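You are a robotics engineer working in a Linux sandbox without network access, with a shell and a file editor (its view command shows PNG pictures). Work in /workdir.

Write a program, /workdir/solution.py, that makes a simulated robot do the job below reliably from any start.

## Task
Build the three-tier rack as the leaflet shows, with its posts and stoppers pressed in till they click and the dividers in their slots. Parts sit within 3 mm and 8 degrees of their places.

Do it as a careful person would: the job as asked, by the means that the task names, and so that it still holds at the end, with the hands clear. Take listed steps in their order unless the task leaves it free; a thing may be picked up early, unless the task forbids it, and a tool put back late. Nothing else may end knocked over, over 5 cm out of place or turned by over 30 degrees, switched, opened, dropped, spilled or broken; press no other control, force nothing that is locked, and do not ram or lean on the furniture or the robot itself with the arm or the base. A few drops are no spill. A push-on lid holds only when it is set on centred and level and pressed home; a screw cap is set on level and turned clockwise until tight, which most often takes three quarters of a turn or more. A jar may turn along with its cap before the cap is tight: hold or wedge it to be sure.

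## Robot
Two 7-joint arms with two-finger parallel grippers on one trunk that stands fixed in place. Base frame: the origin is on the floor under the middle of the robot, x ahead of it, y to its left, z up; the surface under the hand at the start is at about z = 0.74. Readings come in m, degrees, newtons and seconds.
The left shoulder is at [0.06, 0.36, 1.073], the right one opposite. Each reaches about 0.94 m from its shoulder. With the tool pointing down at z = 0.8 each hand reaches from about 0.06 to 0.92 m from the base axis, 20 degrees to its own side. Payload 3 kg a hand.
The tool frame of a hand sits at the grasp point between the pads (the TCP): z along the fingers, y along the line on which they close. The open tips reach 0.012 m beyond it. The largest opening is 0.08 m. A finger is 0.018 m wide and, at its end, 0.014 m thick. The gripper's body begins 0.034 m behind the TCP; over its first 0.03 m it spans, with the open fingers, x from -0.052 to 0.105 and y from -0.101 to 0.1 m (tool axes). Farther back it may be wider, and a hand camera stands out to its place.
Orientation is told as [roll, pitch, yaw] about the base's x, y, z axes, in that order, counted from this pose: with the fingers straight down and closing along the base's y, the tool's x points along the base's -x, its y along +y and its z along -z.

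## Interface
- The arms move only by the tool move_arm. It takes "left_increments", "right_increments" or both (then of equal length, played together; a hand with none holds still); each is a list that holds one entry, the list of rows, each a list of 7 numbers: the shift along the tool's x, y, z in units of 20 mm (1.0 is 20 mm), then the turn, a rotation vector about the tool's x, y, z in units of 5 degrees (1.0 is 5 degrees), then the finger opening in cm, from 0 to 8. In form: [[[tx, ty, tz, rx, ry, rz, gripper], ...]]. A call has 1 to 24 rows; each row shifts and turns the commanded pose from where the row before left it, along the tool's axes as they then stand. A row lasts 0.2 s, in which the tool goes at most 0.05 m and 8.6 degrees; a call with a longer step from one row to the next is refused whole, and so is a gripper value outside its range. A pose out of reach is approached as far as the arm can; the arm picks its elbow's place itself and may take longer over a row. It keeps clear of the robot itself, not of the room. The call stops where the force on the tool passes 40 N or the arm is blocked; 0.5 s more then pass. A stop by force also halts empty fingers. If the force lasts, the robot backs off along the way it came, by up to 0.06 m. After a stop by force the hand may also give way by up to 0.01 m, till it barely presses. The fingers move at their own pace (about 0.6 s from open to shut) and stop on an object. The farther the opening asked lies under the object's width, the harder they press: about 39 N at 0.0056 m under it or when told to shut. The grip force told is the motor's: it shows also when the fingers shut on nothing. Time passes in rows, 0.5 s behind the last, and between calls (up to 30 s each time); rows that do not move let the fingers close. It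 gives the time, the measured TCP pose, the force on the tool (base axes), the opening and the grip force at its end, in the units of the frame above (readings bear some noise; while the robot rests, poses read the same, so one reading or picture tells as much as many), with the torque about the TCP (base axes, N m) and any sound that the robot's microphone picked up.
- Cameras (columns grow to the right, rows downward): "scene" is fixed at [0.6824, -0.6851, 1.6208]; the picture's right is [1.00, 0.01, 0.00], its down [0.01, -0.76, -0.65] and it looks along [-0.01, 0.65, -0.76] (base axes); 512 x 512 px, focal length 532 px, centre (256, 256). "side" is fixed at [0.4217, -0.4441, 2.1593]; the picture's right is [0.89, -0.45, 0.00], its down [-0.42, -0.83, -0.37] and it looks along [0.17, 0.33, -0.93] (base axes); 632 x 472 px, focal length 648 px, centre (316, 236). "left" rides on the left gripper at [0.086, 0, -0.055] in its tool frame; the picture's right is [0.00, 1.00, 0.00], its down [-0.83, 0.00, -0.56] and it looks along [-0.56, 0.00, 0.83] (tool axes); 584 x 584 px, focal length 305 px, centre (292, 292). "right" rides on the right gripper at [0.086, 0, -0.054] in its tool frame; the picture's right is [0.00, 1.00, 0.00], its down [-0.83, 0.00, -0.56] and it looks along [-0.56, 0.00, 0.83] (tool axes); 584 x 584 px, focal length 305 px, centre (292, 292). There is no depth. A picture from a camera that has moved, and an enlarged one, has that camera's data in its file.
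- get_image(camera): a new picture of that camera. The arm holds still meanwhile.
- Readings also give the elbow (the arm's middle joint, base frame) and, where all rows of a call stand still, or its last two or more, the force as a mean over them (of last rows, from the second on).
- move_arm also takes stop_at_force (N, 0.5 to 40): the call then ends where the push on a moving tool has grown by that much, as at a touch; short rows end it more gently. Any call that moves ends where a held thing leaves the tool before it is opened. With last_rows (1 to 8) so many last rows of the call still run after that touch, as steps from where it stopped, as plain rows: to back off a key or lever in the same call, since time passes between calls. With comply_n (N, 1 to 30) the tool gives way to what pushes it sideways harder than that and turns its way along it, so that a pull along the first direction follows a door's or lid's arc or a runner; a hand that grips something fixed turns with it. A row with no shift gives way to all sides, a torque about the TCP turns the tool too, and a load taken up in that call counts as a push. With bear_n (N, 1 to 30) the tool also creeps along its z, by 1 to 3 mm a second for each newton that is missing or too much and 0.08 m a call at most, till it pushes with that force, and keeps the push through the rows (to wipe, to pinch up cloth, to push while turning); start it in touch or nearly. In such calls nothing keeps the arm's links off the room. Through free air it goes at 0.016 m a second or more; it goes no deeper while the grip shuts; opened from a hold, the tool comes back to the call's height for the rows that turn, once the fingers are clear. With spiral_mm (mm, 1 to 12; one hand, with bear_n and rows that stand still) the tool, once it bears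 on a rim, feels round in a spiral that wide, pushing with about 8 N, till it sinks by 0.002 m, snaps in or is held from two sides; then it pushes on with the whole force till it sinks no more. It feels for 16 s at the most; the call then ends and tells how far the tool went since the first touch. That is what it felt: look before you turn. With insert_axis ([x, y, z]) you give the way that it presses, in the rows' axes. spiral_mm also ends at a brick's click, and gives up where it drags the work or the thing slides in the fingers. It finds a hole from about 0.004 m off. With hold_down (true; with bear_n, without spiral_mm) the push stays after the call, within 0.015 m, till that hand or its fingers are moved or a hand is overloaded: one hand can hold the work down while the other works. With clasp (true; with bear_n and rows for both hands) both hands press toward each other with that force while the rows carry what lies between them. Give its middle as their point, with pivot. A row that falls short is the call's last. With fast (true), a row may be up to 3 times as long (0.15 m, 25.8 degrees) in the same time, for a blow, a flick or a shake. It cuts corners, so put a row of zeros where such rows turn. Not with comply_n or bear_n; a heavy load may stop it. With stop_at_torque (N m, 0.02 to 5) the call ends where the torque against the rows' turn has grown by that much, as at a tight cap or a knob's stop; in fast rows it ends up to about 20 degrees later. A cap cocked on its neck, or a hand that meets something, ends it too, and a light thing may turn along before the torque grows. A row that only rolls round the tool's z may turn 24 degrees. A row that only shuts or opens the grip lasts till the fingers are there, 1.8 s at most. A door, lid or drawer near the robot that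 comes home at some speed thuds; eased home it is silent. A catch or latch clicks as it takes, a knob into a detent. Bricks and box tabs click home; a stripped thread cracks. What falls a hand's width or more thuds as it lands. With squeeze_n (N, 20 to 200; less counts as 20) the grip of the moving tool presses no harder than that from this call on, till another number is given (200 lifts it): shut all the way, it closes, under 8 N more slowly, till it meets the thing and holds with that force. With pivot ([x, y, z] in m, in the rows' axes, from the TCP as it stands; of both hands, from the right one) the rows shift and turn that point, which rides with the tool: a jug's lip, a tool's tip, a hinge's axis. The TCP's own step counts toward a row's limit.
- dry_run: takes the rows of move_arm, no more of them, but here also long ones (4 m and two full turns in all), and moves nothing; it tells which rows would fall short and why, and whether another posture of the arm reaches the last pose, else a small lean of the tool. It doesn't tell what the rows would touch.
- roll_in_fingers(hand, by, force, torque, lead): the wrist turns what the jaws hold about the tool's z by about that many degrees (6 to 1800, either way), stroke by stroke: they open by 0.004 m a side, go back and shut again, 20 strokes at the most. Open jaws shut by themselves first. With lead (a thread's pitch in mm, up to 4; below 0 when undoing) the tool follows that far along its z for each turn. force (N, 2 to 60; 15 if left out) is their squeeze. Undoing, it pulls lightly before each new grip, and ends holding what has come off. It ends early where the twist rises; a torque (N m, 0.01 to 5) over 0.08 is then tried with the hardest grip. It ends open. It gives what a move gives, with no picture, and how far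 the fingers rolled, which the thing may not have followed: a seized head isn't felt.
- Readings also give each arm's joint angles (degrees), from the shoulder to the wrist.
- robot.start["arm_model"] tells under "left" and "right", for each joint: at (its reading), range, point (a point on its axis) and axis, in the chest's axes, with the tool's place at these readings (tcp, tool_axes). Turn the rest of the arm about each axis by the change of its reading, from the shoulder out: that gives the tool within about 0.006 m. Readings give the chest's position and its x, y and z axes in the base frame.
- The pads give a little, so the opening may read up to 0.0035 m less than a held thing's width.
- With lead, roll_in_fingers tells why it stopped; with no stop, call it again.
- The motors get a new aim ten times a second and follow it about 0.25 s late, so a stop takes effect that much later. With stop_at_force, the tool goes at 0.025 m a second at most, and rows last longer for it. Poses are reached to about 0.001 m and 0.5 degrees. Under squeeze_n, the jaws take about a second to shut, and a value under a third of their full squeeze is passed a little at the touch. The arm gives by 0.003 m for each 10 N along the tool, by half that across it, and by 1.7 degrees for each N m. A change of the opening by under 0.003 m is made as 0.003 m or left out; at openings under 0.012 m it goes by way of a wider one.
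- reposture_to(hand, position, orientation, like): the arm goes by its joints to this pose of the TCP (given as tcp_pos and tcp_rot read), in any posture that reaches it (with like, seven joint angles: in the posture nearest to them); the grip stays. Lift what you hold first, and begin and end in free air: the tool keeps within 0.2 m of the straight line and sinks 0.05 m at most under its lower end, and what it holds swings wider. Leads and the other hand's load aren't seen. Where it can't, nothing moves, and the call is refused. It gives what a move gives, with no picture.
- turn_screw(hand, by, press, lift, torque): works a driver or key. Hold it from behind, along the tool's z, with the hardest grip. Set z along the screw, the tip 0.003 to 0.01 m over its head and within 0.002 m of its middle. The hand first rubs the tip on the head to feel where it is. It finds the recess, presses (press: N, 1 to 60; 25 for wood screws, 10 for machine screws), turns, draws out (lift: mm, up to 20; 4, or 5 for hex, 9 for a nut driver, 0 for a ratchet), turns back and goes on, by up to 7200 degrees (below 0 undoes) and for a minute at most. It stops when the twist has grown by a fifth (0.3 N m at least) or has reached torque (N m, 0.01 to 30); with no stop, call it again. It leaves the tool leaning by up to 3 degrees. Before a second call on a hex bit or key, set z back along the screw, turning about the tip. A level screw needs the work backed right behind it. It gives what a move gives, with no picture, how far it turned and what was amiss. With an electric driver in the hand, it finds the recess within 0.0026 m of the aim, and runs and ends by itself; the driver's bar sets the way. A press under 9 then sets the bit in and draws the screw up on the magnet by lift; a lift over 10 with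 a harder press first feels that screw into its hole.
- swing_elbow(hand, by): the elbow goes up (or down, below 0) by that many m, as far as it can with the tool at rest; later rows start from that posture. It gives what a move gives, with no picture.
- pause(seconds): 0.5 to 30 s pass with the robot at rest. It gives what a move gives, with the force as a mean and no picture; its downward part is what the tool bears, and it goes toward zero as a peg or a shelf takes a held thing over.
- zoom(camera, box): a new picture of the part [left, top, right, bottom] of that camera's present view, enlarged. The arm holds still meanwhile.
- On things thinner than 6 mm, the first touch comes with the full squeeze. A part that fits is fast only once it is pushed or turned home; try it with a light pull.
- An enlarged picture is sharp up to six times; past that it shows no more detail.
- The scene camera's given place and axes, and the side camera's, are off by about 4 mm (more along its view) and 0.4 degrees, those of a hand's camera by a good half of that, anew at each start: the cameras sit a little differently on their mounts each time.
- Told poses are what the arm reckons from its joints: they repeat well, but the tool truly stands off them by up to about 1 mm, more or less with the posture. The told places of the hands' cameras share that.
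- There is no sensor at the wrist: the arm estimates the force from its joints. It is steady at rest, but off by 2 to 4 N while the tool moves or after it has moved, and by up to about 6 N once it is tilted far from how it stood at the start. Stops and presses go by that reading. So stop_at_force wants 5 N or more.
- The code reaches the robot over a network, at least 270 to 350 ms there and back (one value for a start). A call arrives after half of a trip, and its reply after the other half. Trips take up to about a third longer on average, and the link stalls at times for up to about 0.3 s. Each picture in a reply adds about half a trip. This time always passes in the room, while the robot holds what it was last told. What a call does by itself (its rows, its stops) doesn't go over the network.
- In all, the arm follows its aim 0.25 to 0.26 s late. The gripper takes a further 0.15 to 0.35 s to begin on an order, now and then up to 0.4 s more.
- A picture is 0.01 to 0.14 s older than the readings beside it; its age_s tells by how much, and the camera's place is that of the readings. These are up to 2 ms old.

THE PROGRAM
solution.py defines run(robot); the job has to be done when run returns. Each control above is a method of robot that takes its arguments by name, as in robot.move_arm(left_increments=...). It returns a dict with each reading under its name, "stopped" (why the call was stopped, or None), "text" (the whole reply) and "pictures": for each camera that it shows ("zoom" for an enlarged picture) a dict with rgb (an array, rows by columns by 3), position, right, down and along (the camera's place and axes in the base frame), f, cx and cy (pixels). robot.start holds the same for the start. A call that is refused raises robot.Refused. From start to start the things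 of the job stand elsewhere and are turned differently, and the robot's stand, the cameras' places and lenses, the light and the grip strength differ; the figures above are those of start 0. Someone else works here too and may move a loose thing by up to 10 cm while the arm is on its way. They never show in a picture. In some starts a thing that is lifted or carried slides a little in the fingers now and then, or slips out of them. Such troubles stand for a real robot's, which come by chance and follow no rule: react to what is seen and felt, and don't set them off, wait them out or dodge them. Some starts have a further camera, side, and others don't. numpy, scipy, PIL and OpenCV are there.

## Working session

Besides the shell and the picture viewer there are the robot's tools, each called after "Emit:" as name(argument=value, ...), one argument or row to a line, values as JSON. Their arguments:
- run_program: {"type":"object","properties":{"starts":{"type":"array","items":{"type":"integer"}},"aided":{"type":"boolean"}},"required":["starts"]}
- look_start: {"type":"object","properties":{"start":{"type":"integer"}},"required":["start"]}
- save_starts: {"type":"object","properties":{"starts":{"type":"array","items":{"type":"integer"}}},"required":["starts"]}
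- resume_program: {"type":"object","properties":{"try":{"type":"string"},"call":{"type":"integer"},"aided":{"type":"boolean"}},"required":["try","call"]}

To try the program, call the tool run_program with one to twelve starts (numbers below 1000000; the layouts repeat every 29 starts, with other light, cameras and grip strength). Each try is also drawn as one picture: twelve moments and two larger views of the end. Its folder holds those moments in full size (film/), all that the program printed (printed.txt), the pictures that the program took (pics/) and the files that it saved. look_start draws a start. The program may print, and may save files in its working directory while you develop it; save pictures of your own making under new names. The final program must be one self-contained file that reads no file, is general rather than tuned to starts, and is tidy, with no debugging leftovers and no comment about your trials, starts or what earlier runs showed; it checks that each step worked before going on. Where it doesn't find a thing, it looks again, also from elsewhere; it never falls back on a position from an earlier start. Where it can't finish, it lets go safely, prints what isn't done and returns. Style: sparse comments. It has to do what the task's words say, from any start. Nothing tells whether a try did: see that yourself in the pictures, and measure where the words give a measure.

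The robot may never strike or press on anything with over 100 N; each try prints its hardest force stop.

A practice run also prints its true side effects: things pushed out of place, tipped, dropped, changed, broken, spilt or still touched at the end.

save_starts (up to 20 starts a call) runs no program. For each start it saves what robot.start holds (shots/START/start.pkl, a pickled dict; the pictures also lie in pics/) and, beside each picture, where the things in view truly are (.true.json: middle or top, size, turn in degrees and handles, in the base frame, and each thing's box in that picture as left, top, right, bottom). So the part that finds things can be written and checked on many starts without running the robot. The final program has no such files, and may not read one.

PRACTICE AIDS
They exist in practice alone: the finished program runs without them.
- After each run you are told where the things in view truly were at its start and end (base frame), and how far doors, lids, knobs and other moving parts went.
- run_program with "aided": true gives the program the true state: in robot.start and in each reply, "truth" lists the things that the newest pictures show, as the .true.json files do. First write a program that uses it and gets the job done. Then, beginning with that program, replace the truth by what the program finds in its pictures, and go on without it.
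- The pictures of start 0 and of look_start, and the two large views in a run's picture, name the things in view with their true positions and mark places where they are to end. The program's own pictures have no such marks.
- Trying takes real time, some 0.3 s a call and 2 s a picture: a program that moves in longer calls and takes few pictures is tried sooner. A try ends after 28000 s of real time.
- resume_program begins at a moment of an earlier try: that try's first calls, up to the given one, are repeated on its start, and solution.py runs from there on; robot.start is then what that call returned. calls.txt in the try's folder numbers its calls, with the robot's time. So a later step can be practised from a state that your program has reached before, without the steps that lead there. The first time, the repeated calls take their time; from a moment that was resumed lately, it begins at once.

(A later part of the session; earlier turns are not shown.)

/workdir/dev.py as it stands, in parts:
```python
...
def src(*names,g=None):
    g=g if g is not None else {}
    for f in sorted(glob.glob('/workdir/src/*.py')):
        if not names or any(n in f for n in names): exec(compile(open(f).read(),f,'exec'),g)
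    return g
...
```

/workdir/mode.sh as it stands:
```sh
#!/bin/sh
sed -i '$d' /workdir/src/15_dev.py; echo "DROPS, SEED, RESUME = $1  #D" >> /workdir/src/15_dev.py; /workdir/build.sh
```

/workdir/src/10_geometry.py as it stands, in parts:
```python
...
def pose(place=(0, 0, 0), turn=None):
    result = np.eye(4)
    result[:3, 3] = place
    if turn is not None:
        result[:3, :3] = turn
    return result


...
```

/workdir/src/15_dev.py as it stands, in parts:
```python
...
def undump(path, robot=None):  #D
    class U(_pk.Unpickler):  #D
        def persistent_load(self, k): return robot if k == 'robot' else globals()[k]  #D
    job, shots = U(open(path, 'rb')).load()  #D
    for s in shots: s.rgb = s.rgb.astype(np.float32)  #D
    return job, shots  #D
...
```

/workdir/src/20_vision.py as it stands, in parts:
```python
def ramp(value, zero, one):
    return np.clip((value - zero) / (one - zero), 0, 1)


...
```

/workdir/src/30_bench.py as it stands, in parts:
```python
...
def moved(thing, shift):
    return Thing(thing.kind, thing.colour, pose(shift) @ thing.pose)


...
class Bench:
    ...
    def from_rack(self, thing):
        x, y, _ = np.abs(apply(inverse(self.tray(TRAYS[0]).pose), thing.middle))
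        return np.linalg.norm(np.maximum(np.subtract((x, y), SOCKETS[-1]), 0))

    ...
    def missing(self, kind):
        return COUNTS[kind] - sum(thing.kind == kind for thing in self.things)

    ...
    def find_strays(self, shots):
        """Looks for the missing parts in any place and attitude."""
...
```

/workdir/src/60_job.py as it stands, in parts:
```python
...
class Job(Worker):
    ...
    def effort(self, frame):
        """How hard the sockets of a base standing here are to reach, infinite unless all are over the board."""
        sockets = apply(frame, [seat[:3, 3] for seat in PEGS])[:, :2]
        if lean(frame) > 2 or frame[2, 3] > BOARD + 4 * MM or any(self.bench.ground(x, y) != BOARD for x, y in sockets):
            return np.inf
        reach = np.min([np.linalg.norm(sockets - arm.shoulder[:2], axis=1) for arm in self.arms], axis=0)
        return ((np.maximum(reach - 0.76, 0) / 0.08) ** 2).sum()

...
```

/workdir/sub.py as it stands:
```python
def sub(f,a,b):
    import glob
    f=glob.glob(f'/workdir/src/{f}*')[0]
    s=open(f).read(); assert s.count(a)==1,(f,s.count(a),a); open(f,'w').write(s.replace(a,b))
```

```bash
cd /workdir && cat > t_x.py <<'EOF'
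from dev import *
import time,sys,os
G=src(); globals().update(G)
os.chdir('/tmp'); G['note']=print
for p in sys.argv[1:]:
  job,shots=undump('/workdir/'+p); b=job.bench
  if b.missing('post'): print(p); b.find_strays(shots)
EOF
python3 t_x.py runs/032_start150/search027_1.pkl $(ls runs/032_*/search*_1.pkl | grep -v start150) 2>&1 | cut -c1-130 | grep -v "stray stopper\|stray divider" | head -70
```

```text
runs/032_start150/search027_1.pkl
   stray post 957 [ 0.6319 -0.0962  0.7704] [24.0, 92.0, 92.0] 0.90 [ 0.6323 -0.0948  0.7583] lean 90
   stray post 732 [ 0.7502 -0.0854  0.7823] [144.0, 172.0, 64.0] 0.15 [ 0.735  -0.0919  0.7911] lean 11
   stray post 676 [0.7768 0.2206 0.8281] [68.0, 100.0, 44.0] 0.22 [0.7772 0.2177 0.8305] lean 89
   stray post 528 [0.6909 0.1264 0.8818] [88.0, 100.0, 28.0] 0.12 [0.7072 0.1468 0.8698] lean 85
   stray post 125 [0.6869 0.0229 0.7764] [108.0, 80.0, 56.0] 0.26 [0.7008 0.0138 0.7843] lean 90
runs/032_start152/search021_1.pkl
   stray post 1484 [ 0.7882 -0.1787  0.8992] [144.0, 140.0, 56.0] 0.11 [ 0.8022 -0.2186  0.8726] lean 95
   stray post 624 [ 0.7475 -0.0352  0.7884] [148.0, 156.0, 88.0] 0.13 [ 0.7493 -0.0355  0.7967] lean 3
   stray post 575 [0.6761 0.0739 0.7939] [24.0, 44.0, 96.0] 0.89 [0.6758 0.0745 0.7942] lean 0
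   stray post 208 [0.5712 0.1637 0.876 ] [40.0, 40.0, 36.0] 0.20 [0.5648 0.1655 0.8706] lean 10
   stray post 180 [0.7657 0.0162 0.8736] [60.0, 84.0, 80.0] 0.23 [0.7603 0.014  0.8683] lean 33
runs/032_start154/search023_1.pkl
   stray post 942 [0.6635 0.0906 0.7694] [88.0, 44.0, 80.0] 0.91 [0.6628 0.0904 0.7582] lean 90
   stray post 728 [ 0.8012 -0.1158  0.8944] [148.0, 120.0, 72.0] 0.39 [ 0.788  -0.0845  0.8919] lean 27
   stray post 271 [0.6439 0.1756 0.7659] [36.0, 32.0, 56.0] 0.36 [0.6429 0.1829 0.7518] lean 155
   stray post 57 [ 0.9015 -0.2133  0.8513] [24.0, 48.0, 24.0] 0.00 [ 0.9296 -0.2103  0.8513] lean 122
   stray post 37 [0.612  0.0768 0.8927] [24.0, 12.0, 44.0] 0.14 [0.6264 0.0758 0.888 ] lean 20
runs/032_start154/search025_1.pkl
   stray post 1037 [0.6614 0.1021 0.7702] [92.0, 48.0, 84.0] 0.93 [0.6648 0.101  0.7585] lean 90
   stray post 864 [ 0.7634 -0.0863  0.8888] [168.0, 152.0, 64.0] 0.20 [ 0.7922 -0.1207  0.8794] lean 79
   stray post 56 [0.534  0.1354 0.8058] [16.0, 16.0, 20.0] 0.19 [0.5208 0.1343 0.7903] lean 2
   stray post 39 [0.6487 0.0843 0.8389] [16.0, 20.0, 72.0] 0.47 [0.6445 0.0725 0.8288] lean 20
   stray post 35 [0.5814 0.0809 0.8986] [20.0, 16.0, 24.0] 0.08 [0.583  0.0832 0.9018] lean 25
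runs/032_start154/search026_1.pkl
   stray post 896 [0.6697 0.1168 0.7661] [92.0, 24.0, 52.0] 0.93 [0.67   0.1155 0.7589] lean 89
   stray post 565 [ 0.7625 -0.0781  0.8884] [140.0, 148.0, 52.0] 0.21 [ 0.7875 -0.1056  0.8879] lean 73
   stray post 68 [0.5326 0.1417 0.8049] [20.0, 16.0, 20.0] 0.20 [0.5202 0.1399 0.7897] lean 4
   stray post 45 [0.6422 0.0799 0.8112] [20.0, 24.0, 96.0] 0.37 [0.6435 0.0724 0.7998] lean 165
   stray post 41 [0.6427 0.1166 0.8214] [24.0, 16.0, 40.0] 0.25 [0.6421 0.1157 0.7913] lean 5
runs/032_start154/search027_1.pkl
   stray post 915 [0.6799 0.1227 0.7664] [92.0, 24.0, 52.0] 0.94 [0.6805 0.1209 0.7589] lean 90
   stray post 212 [ 0.757  -0.0559  0.8875] [156.0, 152.0, 56.0] 0.20 [ 0.7718 -0.0632  0.8933] lean 91
   stray post 91 [ 0.7522 -0.0206  0.8914] [92.0, 72.0, 44.0] 0.34 [ 0.7472 -0.0046  0.8994] lean 104
   stray post 39 [0.5476 0.1524 0.8079] [16.0, 12.0, 12.0] 0.18 [0.5335 0.1506 0.793 ] lean 1
   stray post 33 [0.7453 0.0865 0.8498] [20.0, 28.0, 60.0] 0.14 [0.7541 0.0728 0.8309] lean 30
runs/032_start154/search028_1.pkl
   stray post 880 [0.6907 0.1283 0.7659] [96.0, 24.0, 52.0] 0.94 [0.6912 0.1267 0.7587] lean 90
   stray post 149 [ 0.7631 -0.0231  0.8916] [84.0, 72.0, 48.0] 0.20 [ 0.7638 -0.0198  0.8911] lean 108
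   stray post 60 [ 0.7459 -0.0404  0.8825] [44.0, 40.0, 36.0] 0.26 [ 0.747  -0.0245  0.8897] lean 69
   stray post 33 [0.7504 0.0864 0.8467] [16.0, 32.0, 56.0] 0.15 [0.7572 0.069  0.828 ] lean 85
   stray post 32 [0.8376 0.0868 0.7706] [28.0, 4.0, 48.0] 0.81 [0.8398 0.0767 0.7584] lean 180
runs/032_start154/search029_1.pkl
   stray post 889 [0.6993 0.1447 0.766 ] [96.0, 24.0, 52.0] 0.93 [0.6996 0.1433 0.7588] lean 89
   stray post 180 [ 0.7603 -0.0194  0.8926] [96.0, 80.0, 48.0] 0.37 [ 0.7535 -0.0075  0.8965] lean 106
   stray post 47 [0.5984 0.1098 0.8966] [24.0, 28.0, 48.0] 0.15 [0.6003 0.1093 0.9137] lean 5
   stray post 45 [ 0.7472 -0.0402  0.8807] [44.0, 40.0, 32.0] 0.34 [ 0.7468 -0.0262  0.8886] lean 70
   stray post 39 [0.5558 0.1627 0.8125] [20.0, 20.0, 16.0] 0.19 [0.5401 0.1582 0.7936] lean 0
runs/032_start154/search030_1.pkl
   stray post 907 [0.7031 0.1478 0.7664] [96.0, 20.0, 52.0] 0.95 [0.7033 0.1462 0.7589] lean 90
   stray post 203 [ 0.7556 -0.0152  0.8944] [88.0, 84.0, 48.0] 0.37 [ 0.7526 -0.0066  0.897 ] lean 105
   stray post 35 [0.5531 0.1666 0.811 ] [16.0, 20.0, 20.0] 0.16 [0.5379 0.1623 0.79  ] lean 3
   stray post 28 [ 0.755  -0.0463  0.8756] [28.0, 20.0, 24.0] 0.29 [ 0.7556 -0.0231  0.8896] lean 74
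   stray post 22 [0.8395 0.0865 0.7656] [24.0, 4.0, 40.0] 0.77 [0.8397 0.0761 0.7737] lean 2
runs/032_start154/search031_1.pkl
   stray post 919 [0.7127 0.1627 0.7665] [92.0, 24.0, 52.0] 0.95 [0.7133 0.161  0.7586] lean 90
   stray post 206 [ 0.7617 -0.0137  0.8927] [88.0, 84.0, 48.0] 0.19 [ 0.7608 -0.016   0.893 ] lean 79
   stray post 52 [0.7456 0.0982 0.8615] [60.0, 48.0, 72.0] 0.17 [0.7606 0.0793 0.8275] lean 91
   stray post 39 [0.6055 0.1234 0.8943] [24.0, 16.0, 52.0] 0.13 [0.599  0.116  0.8666] lean 67
   stray post 25 [0.84   0.0861 0.7652] [20.0, 8.0, 44.0] 0.78 [0.84   0.0764 0.7532] lean 1
runs/032_start154/search032_1.pkl
   stray post 892 [0.7237 0.1755 0.7662] [92.0, 24.0, 52.0] 0.95 [0.724  0.1739 0.7587] lean 89
   stray post 157 [0.7747 0.4036 0.7862] [108.0, 52.0, 56.0] 0.38 [0.7665 0.4382 0.7588] lean 106
   stray post 56 [0.7649 0.0309 0.9042] [64.0, 52.0, 28.0] 0.26 [0.7634 0.0366 0.904 ] lean 1
   stray post 43 [0.6198 0.1405 0.9038] [40.0, 24.0, 52.0] 0.11 [0.6197 0.1371 0.8992] lean 139
   stray post 39 [0.7478 0.0998 0.8698] [32.0, 44.0, 28.0] 0.08 [0.7393 0.095  0.8714] lean 24
runs/032_start160/search016_1.pkl
   stray post 928 [0.7756 0.0677 0.8992] [64.0, 112.0, 52.0] 0.26 [0.7648 0.053  0.8989] lean 64
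   stray post 878 [ 0.6766 -0.0626  0.7932] [152.0, 72.0, 92.0] 0.49 [ 0.6666 -0.0673  0.7786] lean 9
   stray post 152 [0.7165 0.0163 0.789 ] [124.0, 60.0, 64.0] 0.37 [0.7273 0.013  0.7823] lean 90
```

Emit:
resume_program(
  try="032_start150",
  call=369,
)

```text
start 150: the program ran to its end; ended at 1686 s after 377 calls; force stops 0; side effects: none; picture: runs/036_start150/film.png
truly, at the start (base frame, m): lavender rack tray middle [0.735, -0.071, 0.769], turned -90.0 degrees; pink rack tray middle [0.775, 0.193, 0.769], turned -90.0 degrees; teal rack tray middle [0.779, -0.337, 0.769], turned -90.0 degrees; yellow divider middle [0.616, -0.261, 0.769], turned -90.0 degrees; yellow divider middle [0.616, -0.313, 0.769], turned -90.0 degrees; yellow divider middle [0.616, -0.365, 0.769], turned -90.0 degrees; yellow divider middle [0.615, -0.417, 0.769], turned -90.0 degrees; white rack post middle [0.582, 0.284, 0.796], turned 180.0 degrees; white rack post middle [0.582, 0.232, 0.796], turned 180.0 degrees; white rack post middle [0.582, 0.18, 0.796], turned 180.0 degrees; white rack post middle [0.582, 0.128, 0.796], turned 180.0 degrees; white rack post middle [0.637, 0.284, 0.796], turned 180.0 degrees; white rack post middle [0.637, 0.232, 0.796], turned 180.0 degrees; white rack post middle [0.637, 0.18, 0.796], turned 180.0 degrees; white rack post middle [0.637, 0.128, 0.796], turned 180.0 degrees; white corner stopper middle [0.618, -0.026, 0.76], turned 73.0 degrees
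truly, at the end (base frame, m): lavender rack tray middle [0.756, -0.104, 0.769], turned -91.0 degrees; pink rack tray middle [0.756, -0.104, 0.874], turned -91.0 degrees; teal rack tray middle [0.755, -0.104, 0.979], turned -91.0 degrees; yellow divider middle [0.755, -0.135, 0.773], turned -92.0 degrees; yellow divider middle [0.757, -0.073, 0.773], turned -91.0 degrees; yellow divider middle [0.754, -0.134, 0.983], turned 89.0 degrees; yellow divider middle [0.755, -0.073, 0.983], turned 89.0 degrees; white rack post middle [0.685, -0.202, 0.821], turned -165.0 degrees; white rack post middle [0.822, -0.205, 0.926], turned -50.0 degrees; white rack post middle [0.684, -0.202, 0.926], turned 176.0 degrees; white rack post middle [0.823, -0.205, 0.821], turned 177.0 degrees; white rack post middle [0.828, -0.007, 0.821], turned -153.0 degrees; white rack post middle [0.69, -0.004, 0.821], turned 180.0 degrees; white rack post middle [0.689, -0.004, 0.926], turned 178.0 degrees; white rack post middle [0.827, -0.007, 0.926], turned -150.0 degrees; white corner stopper middle [0.684, -0.202, 1.002], turned -104.0 degrees
The rack is built.
```

```bash
cd /workdir && grep -v '^      t' runs/036_start150/log.txt | grep -v "picture\|inspect\|watch\|stray\|confirm\|   grip\|   aim" | cut -c1-170 | head -50; grep -A9 "give room" runs/036_start150/log.txt | cut -c1-190
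```

```text
resumed /workdir/runs/032_start150/job0825.pkl 825.7
search [0.6418 0.179 ] {'tray': 0, 'post': 1, 'divider': 0, 'stopper': 0}
   found white post [ 0.6323 -0.0958  0.7596] lean 91
relay stopper 432 [2.1, 2.2, 2.2, 2.3, 2.3, 2.3, 2.4, 2.4] 5.5
pick white stopper at [ 0.5747 -0.0781  0.7764] left cost 5.53 (0.5747 -0.0781 0.7790 -27.5 0.0 0.0)
give room white post (np.float64(3.0), 'right', np.float64(1.1), '(0.6620 -0.1695 0.8203 -80.0 0.0 65.0)', [22.6, 81.9, 0.0])
   rack moved [1.0, -0.2, 0.0, 0.0, -0.0, -0.2]
search [ 0.6323 -0.0958] {'tray': 0, 'post': 1, 'divider': 0, 'stopper': 0}
   found white post [ 0.6323 -0.0949  0.758 ] lean 90
STEP post pink [ 0.8228 -0.0902  0.8798]
relay post 244 [2.6, 2.7, 2.9, 2.9, 3.0, 3.1, 3.1, 3.1] 7.7
pick white post at [ 0.6323 -0.0949  0.758 ] right cost 7.68 (0.6371 -0.1346 0.7642 96.9 0.0 -12.0)
pick white post at [ 0.5736 -0.2906  0.7716] right cost 1.60 (0.5707 -0.2743 0.7788 100.1 0.0 45.0)
   down to 1.4 mm, aside [0.4, 0.1]
   pressed to 0.4 mm, clicked True
STEP post pink [0.8293 0.1064 0.8798]
pick white post at [0.6363 0.1281 0.797 ] left cost 3.43 (0.6363 0.1281 0.8205 -75.0 0.0 -30.0)
   down to 1.0 mm, aside [0.4, 0.1]
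   pressed to -0.1 mm, clicked True
STEP post pink [ 0.6853 -0.0875  0.8798]
pick white post at [0.5819 0.1805 0.7974] left cost 4.50 (0.5819 0.1805 0.8209 -60.0 0.0 -12.0)
   down to 1.8 mm, aside [0.8, -0.0]
   pressed to 0.5 mm, clicked True
STEP post pink [0.6914 0.1113 0.8798]
pick white post at [0.6367 0.1802 0.7971] left cost 4.41 (0.6367 0.1802 0.8206 -45.0 0.0 0.0)
   down to 1.7 mm, aside [0.5, 0.4]
   pressed to 0.4 mm, clicked True
STEP tray pink [0.7576 0.0104 0.9588]
pick teal tray at [ 0.7788 -0.3373  0.7679] right cost 0.22 (0.7173 -0.3370 0.7781 89.7 0.2 -12.1)
   down to -0.6 mm, aside [0.5, 0.8]
   seated teal tray 614 0.96 [0.7, 0.3, 0.2, 0.0, 0.0, -0.0]
STEP divider teal [ 0.7562 -0.0209  0.9628]
pick yellow divider at [ 0.6152 -0.3656  0.769 ] right cost 1.09 (0.6152 -0.3656 0.7810 -0.4 -0.0 22.0)
   down to 0.7 mm, aside [0.3, 0.1]
   seated yellow divider 254 0.99 [0.2, -0.3, 0.6, 0.1, 0.1, 0.1]
STEP divider teal [0.7581 0.0418 0.9628]
pick yellow divider at [ 0.6145 -0.4174  0.7695] right cost 2.11 (0.6145 -0.4174 0.7815 -0.4 0.0 22.0)
   down to -0.1 mm, aside [0.3, -0.2]
   seated yellow divider 191 1.0 [0.5, -0.6, 0.5, -0.3, 0.0, 0.1]
STEP stopper teal [ 0.8236 -0.0897  0.9848]
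pick white stopper at [ 0.5725 -0.0125  0.7759] right cost 1.73 (0.5716 -0.0113 0.7814 129.7 0.0 45.0)
   draw in inf False
   down to 2.0 mm, aside [0.1, -0.5]
   pressed to 1.0 mm, clicked True
STEP stopper teal [ 0.8231 -0.09    0.9848]
pick white stopper at [ 0.7493 -0.2105  0.7599] right cost 2.04 (0.7487 -0.2119 0.7651 68.3 0.0 -22.0)
   down to 1.6 mm, aside [0.1, -0.0]
   pressed to 0.4 mm, clicked True
STEP stopper teal [ 0.8225 -0.09    0.9848]
relay stopper 432 [2.2, 2.7, 2.8, 2.8, 2.8, 2.9, 3.0, 3.0] 6.2
give room white post (np.float64(3.0), 'right', np.float64(1.1), '(0.6620 -0.1695 0.8203 -80.0 0.0 65.0)', [22.6, 81.9, 0.0])
      t933 r (0.6712 -0.2232 0.8456 -80.0 0.1 65.2) err [-0.2, -0.1, -0.1] [0.0, 0.1, 0.2] F [-0.9, 2.2, 1.2] w 0.04 q [-11, 45, 10, 97, 59, 74, 40]   
      t935 r (0.6670 -0.2052 0.8375 -79.9 0.1 65.2) err [-1.3, 0.0, 0.3] [0.1, 0.1, 0.2] F [0.7, 1.2, -1.6] w 0.04 q [-10, 45, 10, 98, 60, 72, 40]   
      t937 r (0.6615 -0.1696 0.8200 -79.9 -0.1 64.7) err [-0.5, -0.1, -0.3] [0.1, -0.1, -0.3] F [-0.3, 0.9, -0.4] w 0.04 q [-7, 46, 12, 98, 62, 68, 40] {'stop_at_force': 10}  
      t938 r (0.6615 -0.1695 0.8199 -79.9 -0.1 64.7) err [-0.3, 0.1, -0.3] [0.1, -0.1, -0.2] F [-0.7, 0.8, -0.1] w 0.017 q [-7, 47, 12, 98, 62, 68, 40]   
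      t944 r (0.6851 -0.0868 0.8198 -79.9 -0.1 64.7) err [0.8, 0.8, -0.3] [0.0, -0.0, -0.1] F [0.4, -0.1, 0.0] w 0.017 q [-1, 51, 14, 91, 64, 64, 45] {'stop_at_force': 15}  
      t945 r (0.6851 -0.0868 0.8199 -79.9 -0.1 64.7) err [0.5, 0.5, -0.1] [0.0, -0.0, -0.1] F [0.2, 0.6, 0.0] w 0.04 q [-1, 51, 14, 91, 64, 64, 45]   
      t947 r (0.6944 -0.1399 0.8453 -79.9 -0.1 64.7) err [0.1, 0.7, -0.3] [0.0, -0.0, -0.1] F [-1.4, 1.3, -0.2] w 0.04 q [-5, 48, 13, 91, 61, 69, 46]   
      t950 l (0.6917 0.0079 1.0424 0.0 0.1 -15.0) err [-0.5, -0.6, 0.9] [0.0, 0.1, -0.0] F [3.0, 0.0, -1.0] w 0.0799 q [26, 26, 5, 91, -13, 51, 38]   
      t955 l (0.7329 0.0364 1.0519 -90.1 -0.1 -0.2) err [0.2, 0.8, -0.1] [-0.1, -0.1, -0.2] F [1.8, -0.9, -0.5] w 0.0799 q [13, 41, 20, 62, -13, 78, -59]   
--
give room white stopper (np.float64(3.6), 'right', np.float64(1.5), '(0.6849 -0.0858 0.8203 -80.0 0.0 75.0)', [-0.8, -115.0, 0.0])
      t1537 r (0.6986 -0.1239 1.0250 -64.9 0.2 31.5) err [-0.3, 0.5, -0.1] [-0.3, 0.2, 0.1] F [-0.2, 0.1, 0.1] w 0.0395 q [23, 31, -14, 84, 38, 78, 63]   
      t1540 r (0.6953 -0.1423 0.9249 -80.3 0.4 75.0) err [0.4, 0.6, -0.8] [-0.3, 0.4, 0.0] F [-0.3, 1.8, 0.0] w 0.0395 q [6, 43, -5, 92, 77, 86, 44]   
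      t1541 r (0.6945 -0.1427 0.8349 -80.0 -0.1 75.2) err [-0.4, 0.2, -0.9] [-0.0, -0.1, 0.2] F [-0.1, 1.6, -0.4] w 0.0395 q [5, 53, -3, 87, 77, 85, 40]   
      t1543 r (0.6918 -0.1239 0.8295 -79.9 -0.2 75.2) err [0.2, -0.0, -1.1] [0.1, -0.2, 0.2] F [-0.5, 1.2, 0.4] w 0.0395 q [6, 54, -2, 87, 78, 83, 39]   
      t1545 r (0.6847 -0.0850 0.8204 -79.9 -0.1 75.1) err [-0.2, 0.8, 0.1] [0.1, -0.1, 0.1] F [-2.1, 0.6, -0.5] w 0.0395 q [10, 54, -2, 87, 80, 81, 39] {'stop_at_force': 10}  
      t1547 r (0.6848 -0.0853 0.8203 -80.0 0.2 75.0) err [-0.0, 0.2, -0.0] [-0.0, 0.2, -0.0] F [-1.5, 1.0, 0.3] w 0.0172 q [10, 54, -2, 87, 80, 80, 39]   
      t1553 r (0.6842 -0.1810 0.8203 -79.9 0.2 75.1) err [0.1, -0.4, -0.0] [0.1, 0.2, 0.1] F [-1.4, 2.5, 0.1] w 0.0172 q [3, 54, -5, 88, 75, 87, 36] {'stop_at_force': 15}  
      t1555 r (0.6845 -0.2011 0.8202 -79.8 0.2 75.1) err [0.5, -0.7, -0.1] [0.2, 0.2, 0.1] F [-1.6, 2.5, 1.4] w 0.0172 q [1, 54, -5, 88, 74, 89, 36] {'stop_at_force': 15}  
      t1556 r (0.6845 -0.2011 0.8202 -79.8 0.2 75.1) err [0.3, -0.4, -0.1] [0.1, 0.1, 0.1] F [-1.1, 1.7, 0.7] w 0.0401 q [1, 54, -5, 88, 74, 89, 36]   
```

```bash
cd /workdir && cat > e.py <<'EOF'
from sub import sub
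sub('60','''                    yield self.effort(pose(shift) @ base.pose) + 12 * length + 100 * (gap - least), shift
''','''                    crowd = sum(ramp(bench.from_rack(moved(part, -shift)), 0.08, 0.04) for part in others)
                    yield self.effort(pose(shift) @ base.pose) + 12 * length + 100 * (gap - least) + crowd, shift
''')
EOF
python3 e.py; ./mode.sh "{}, 0, ''"; grep -n "def ramp" -A3 src/*.py
```

```text
2440 solution.py
src/20_vision.py:3:def ramp(value, zero, one):
src/20_vision.py-4-    return np.clip((value - zero) / (one - zero), 0, 1)
src/20_vision.py-5-
src/20_vision.py-6-
```

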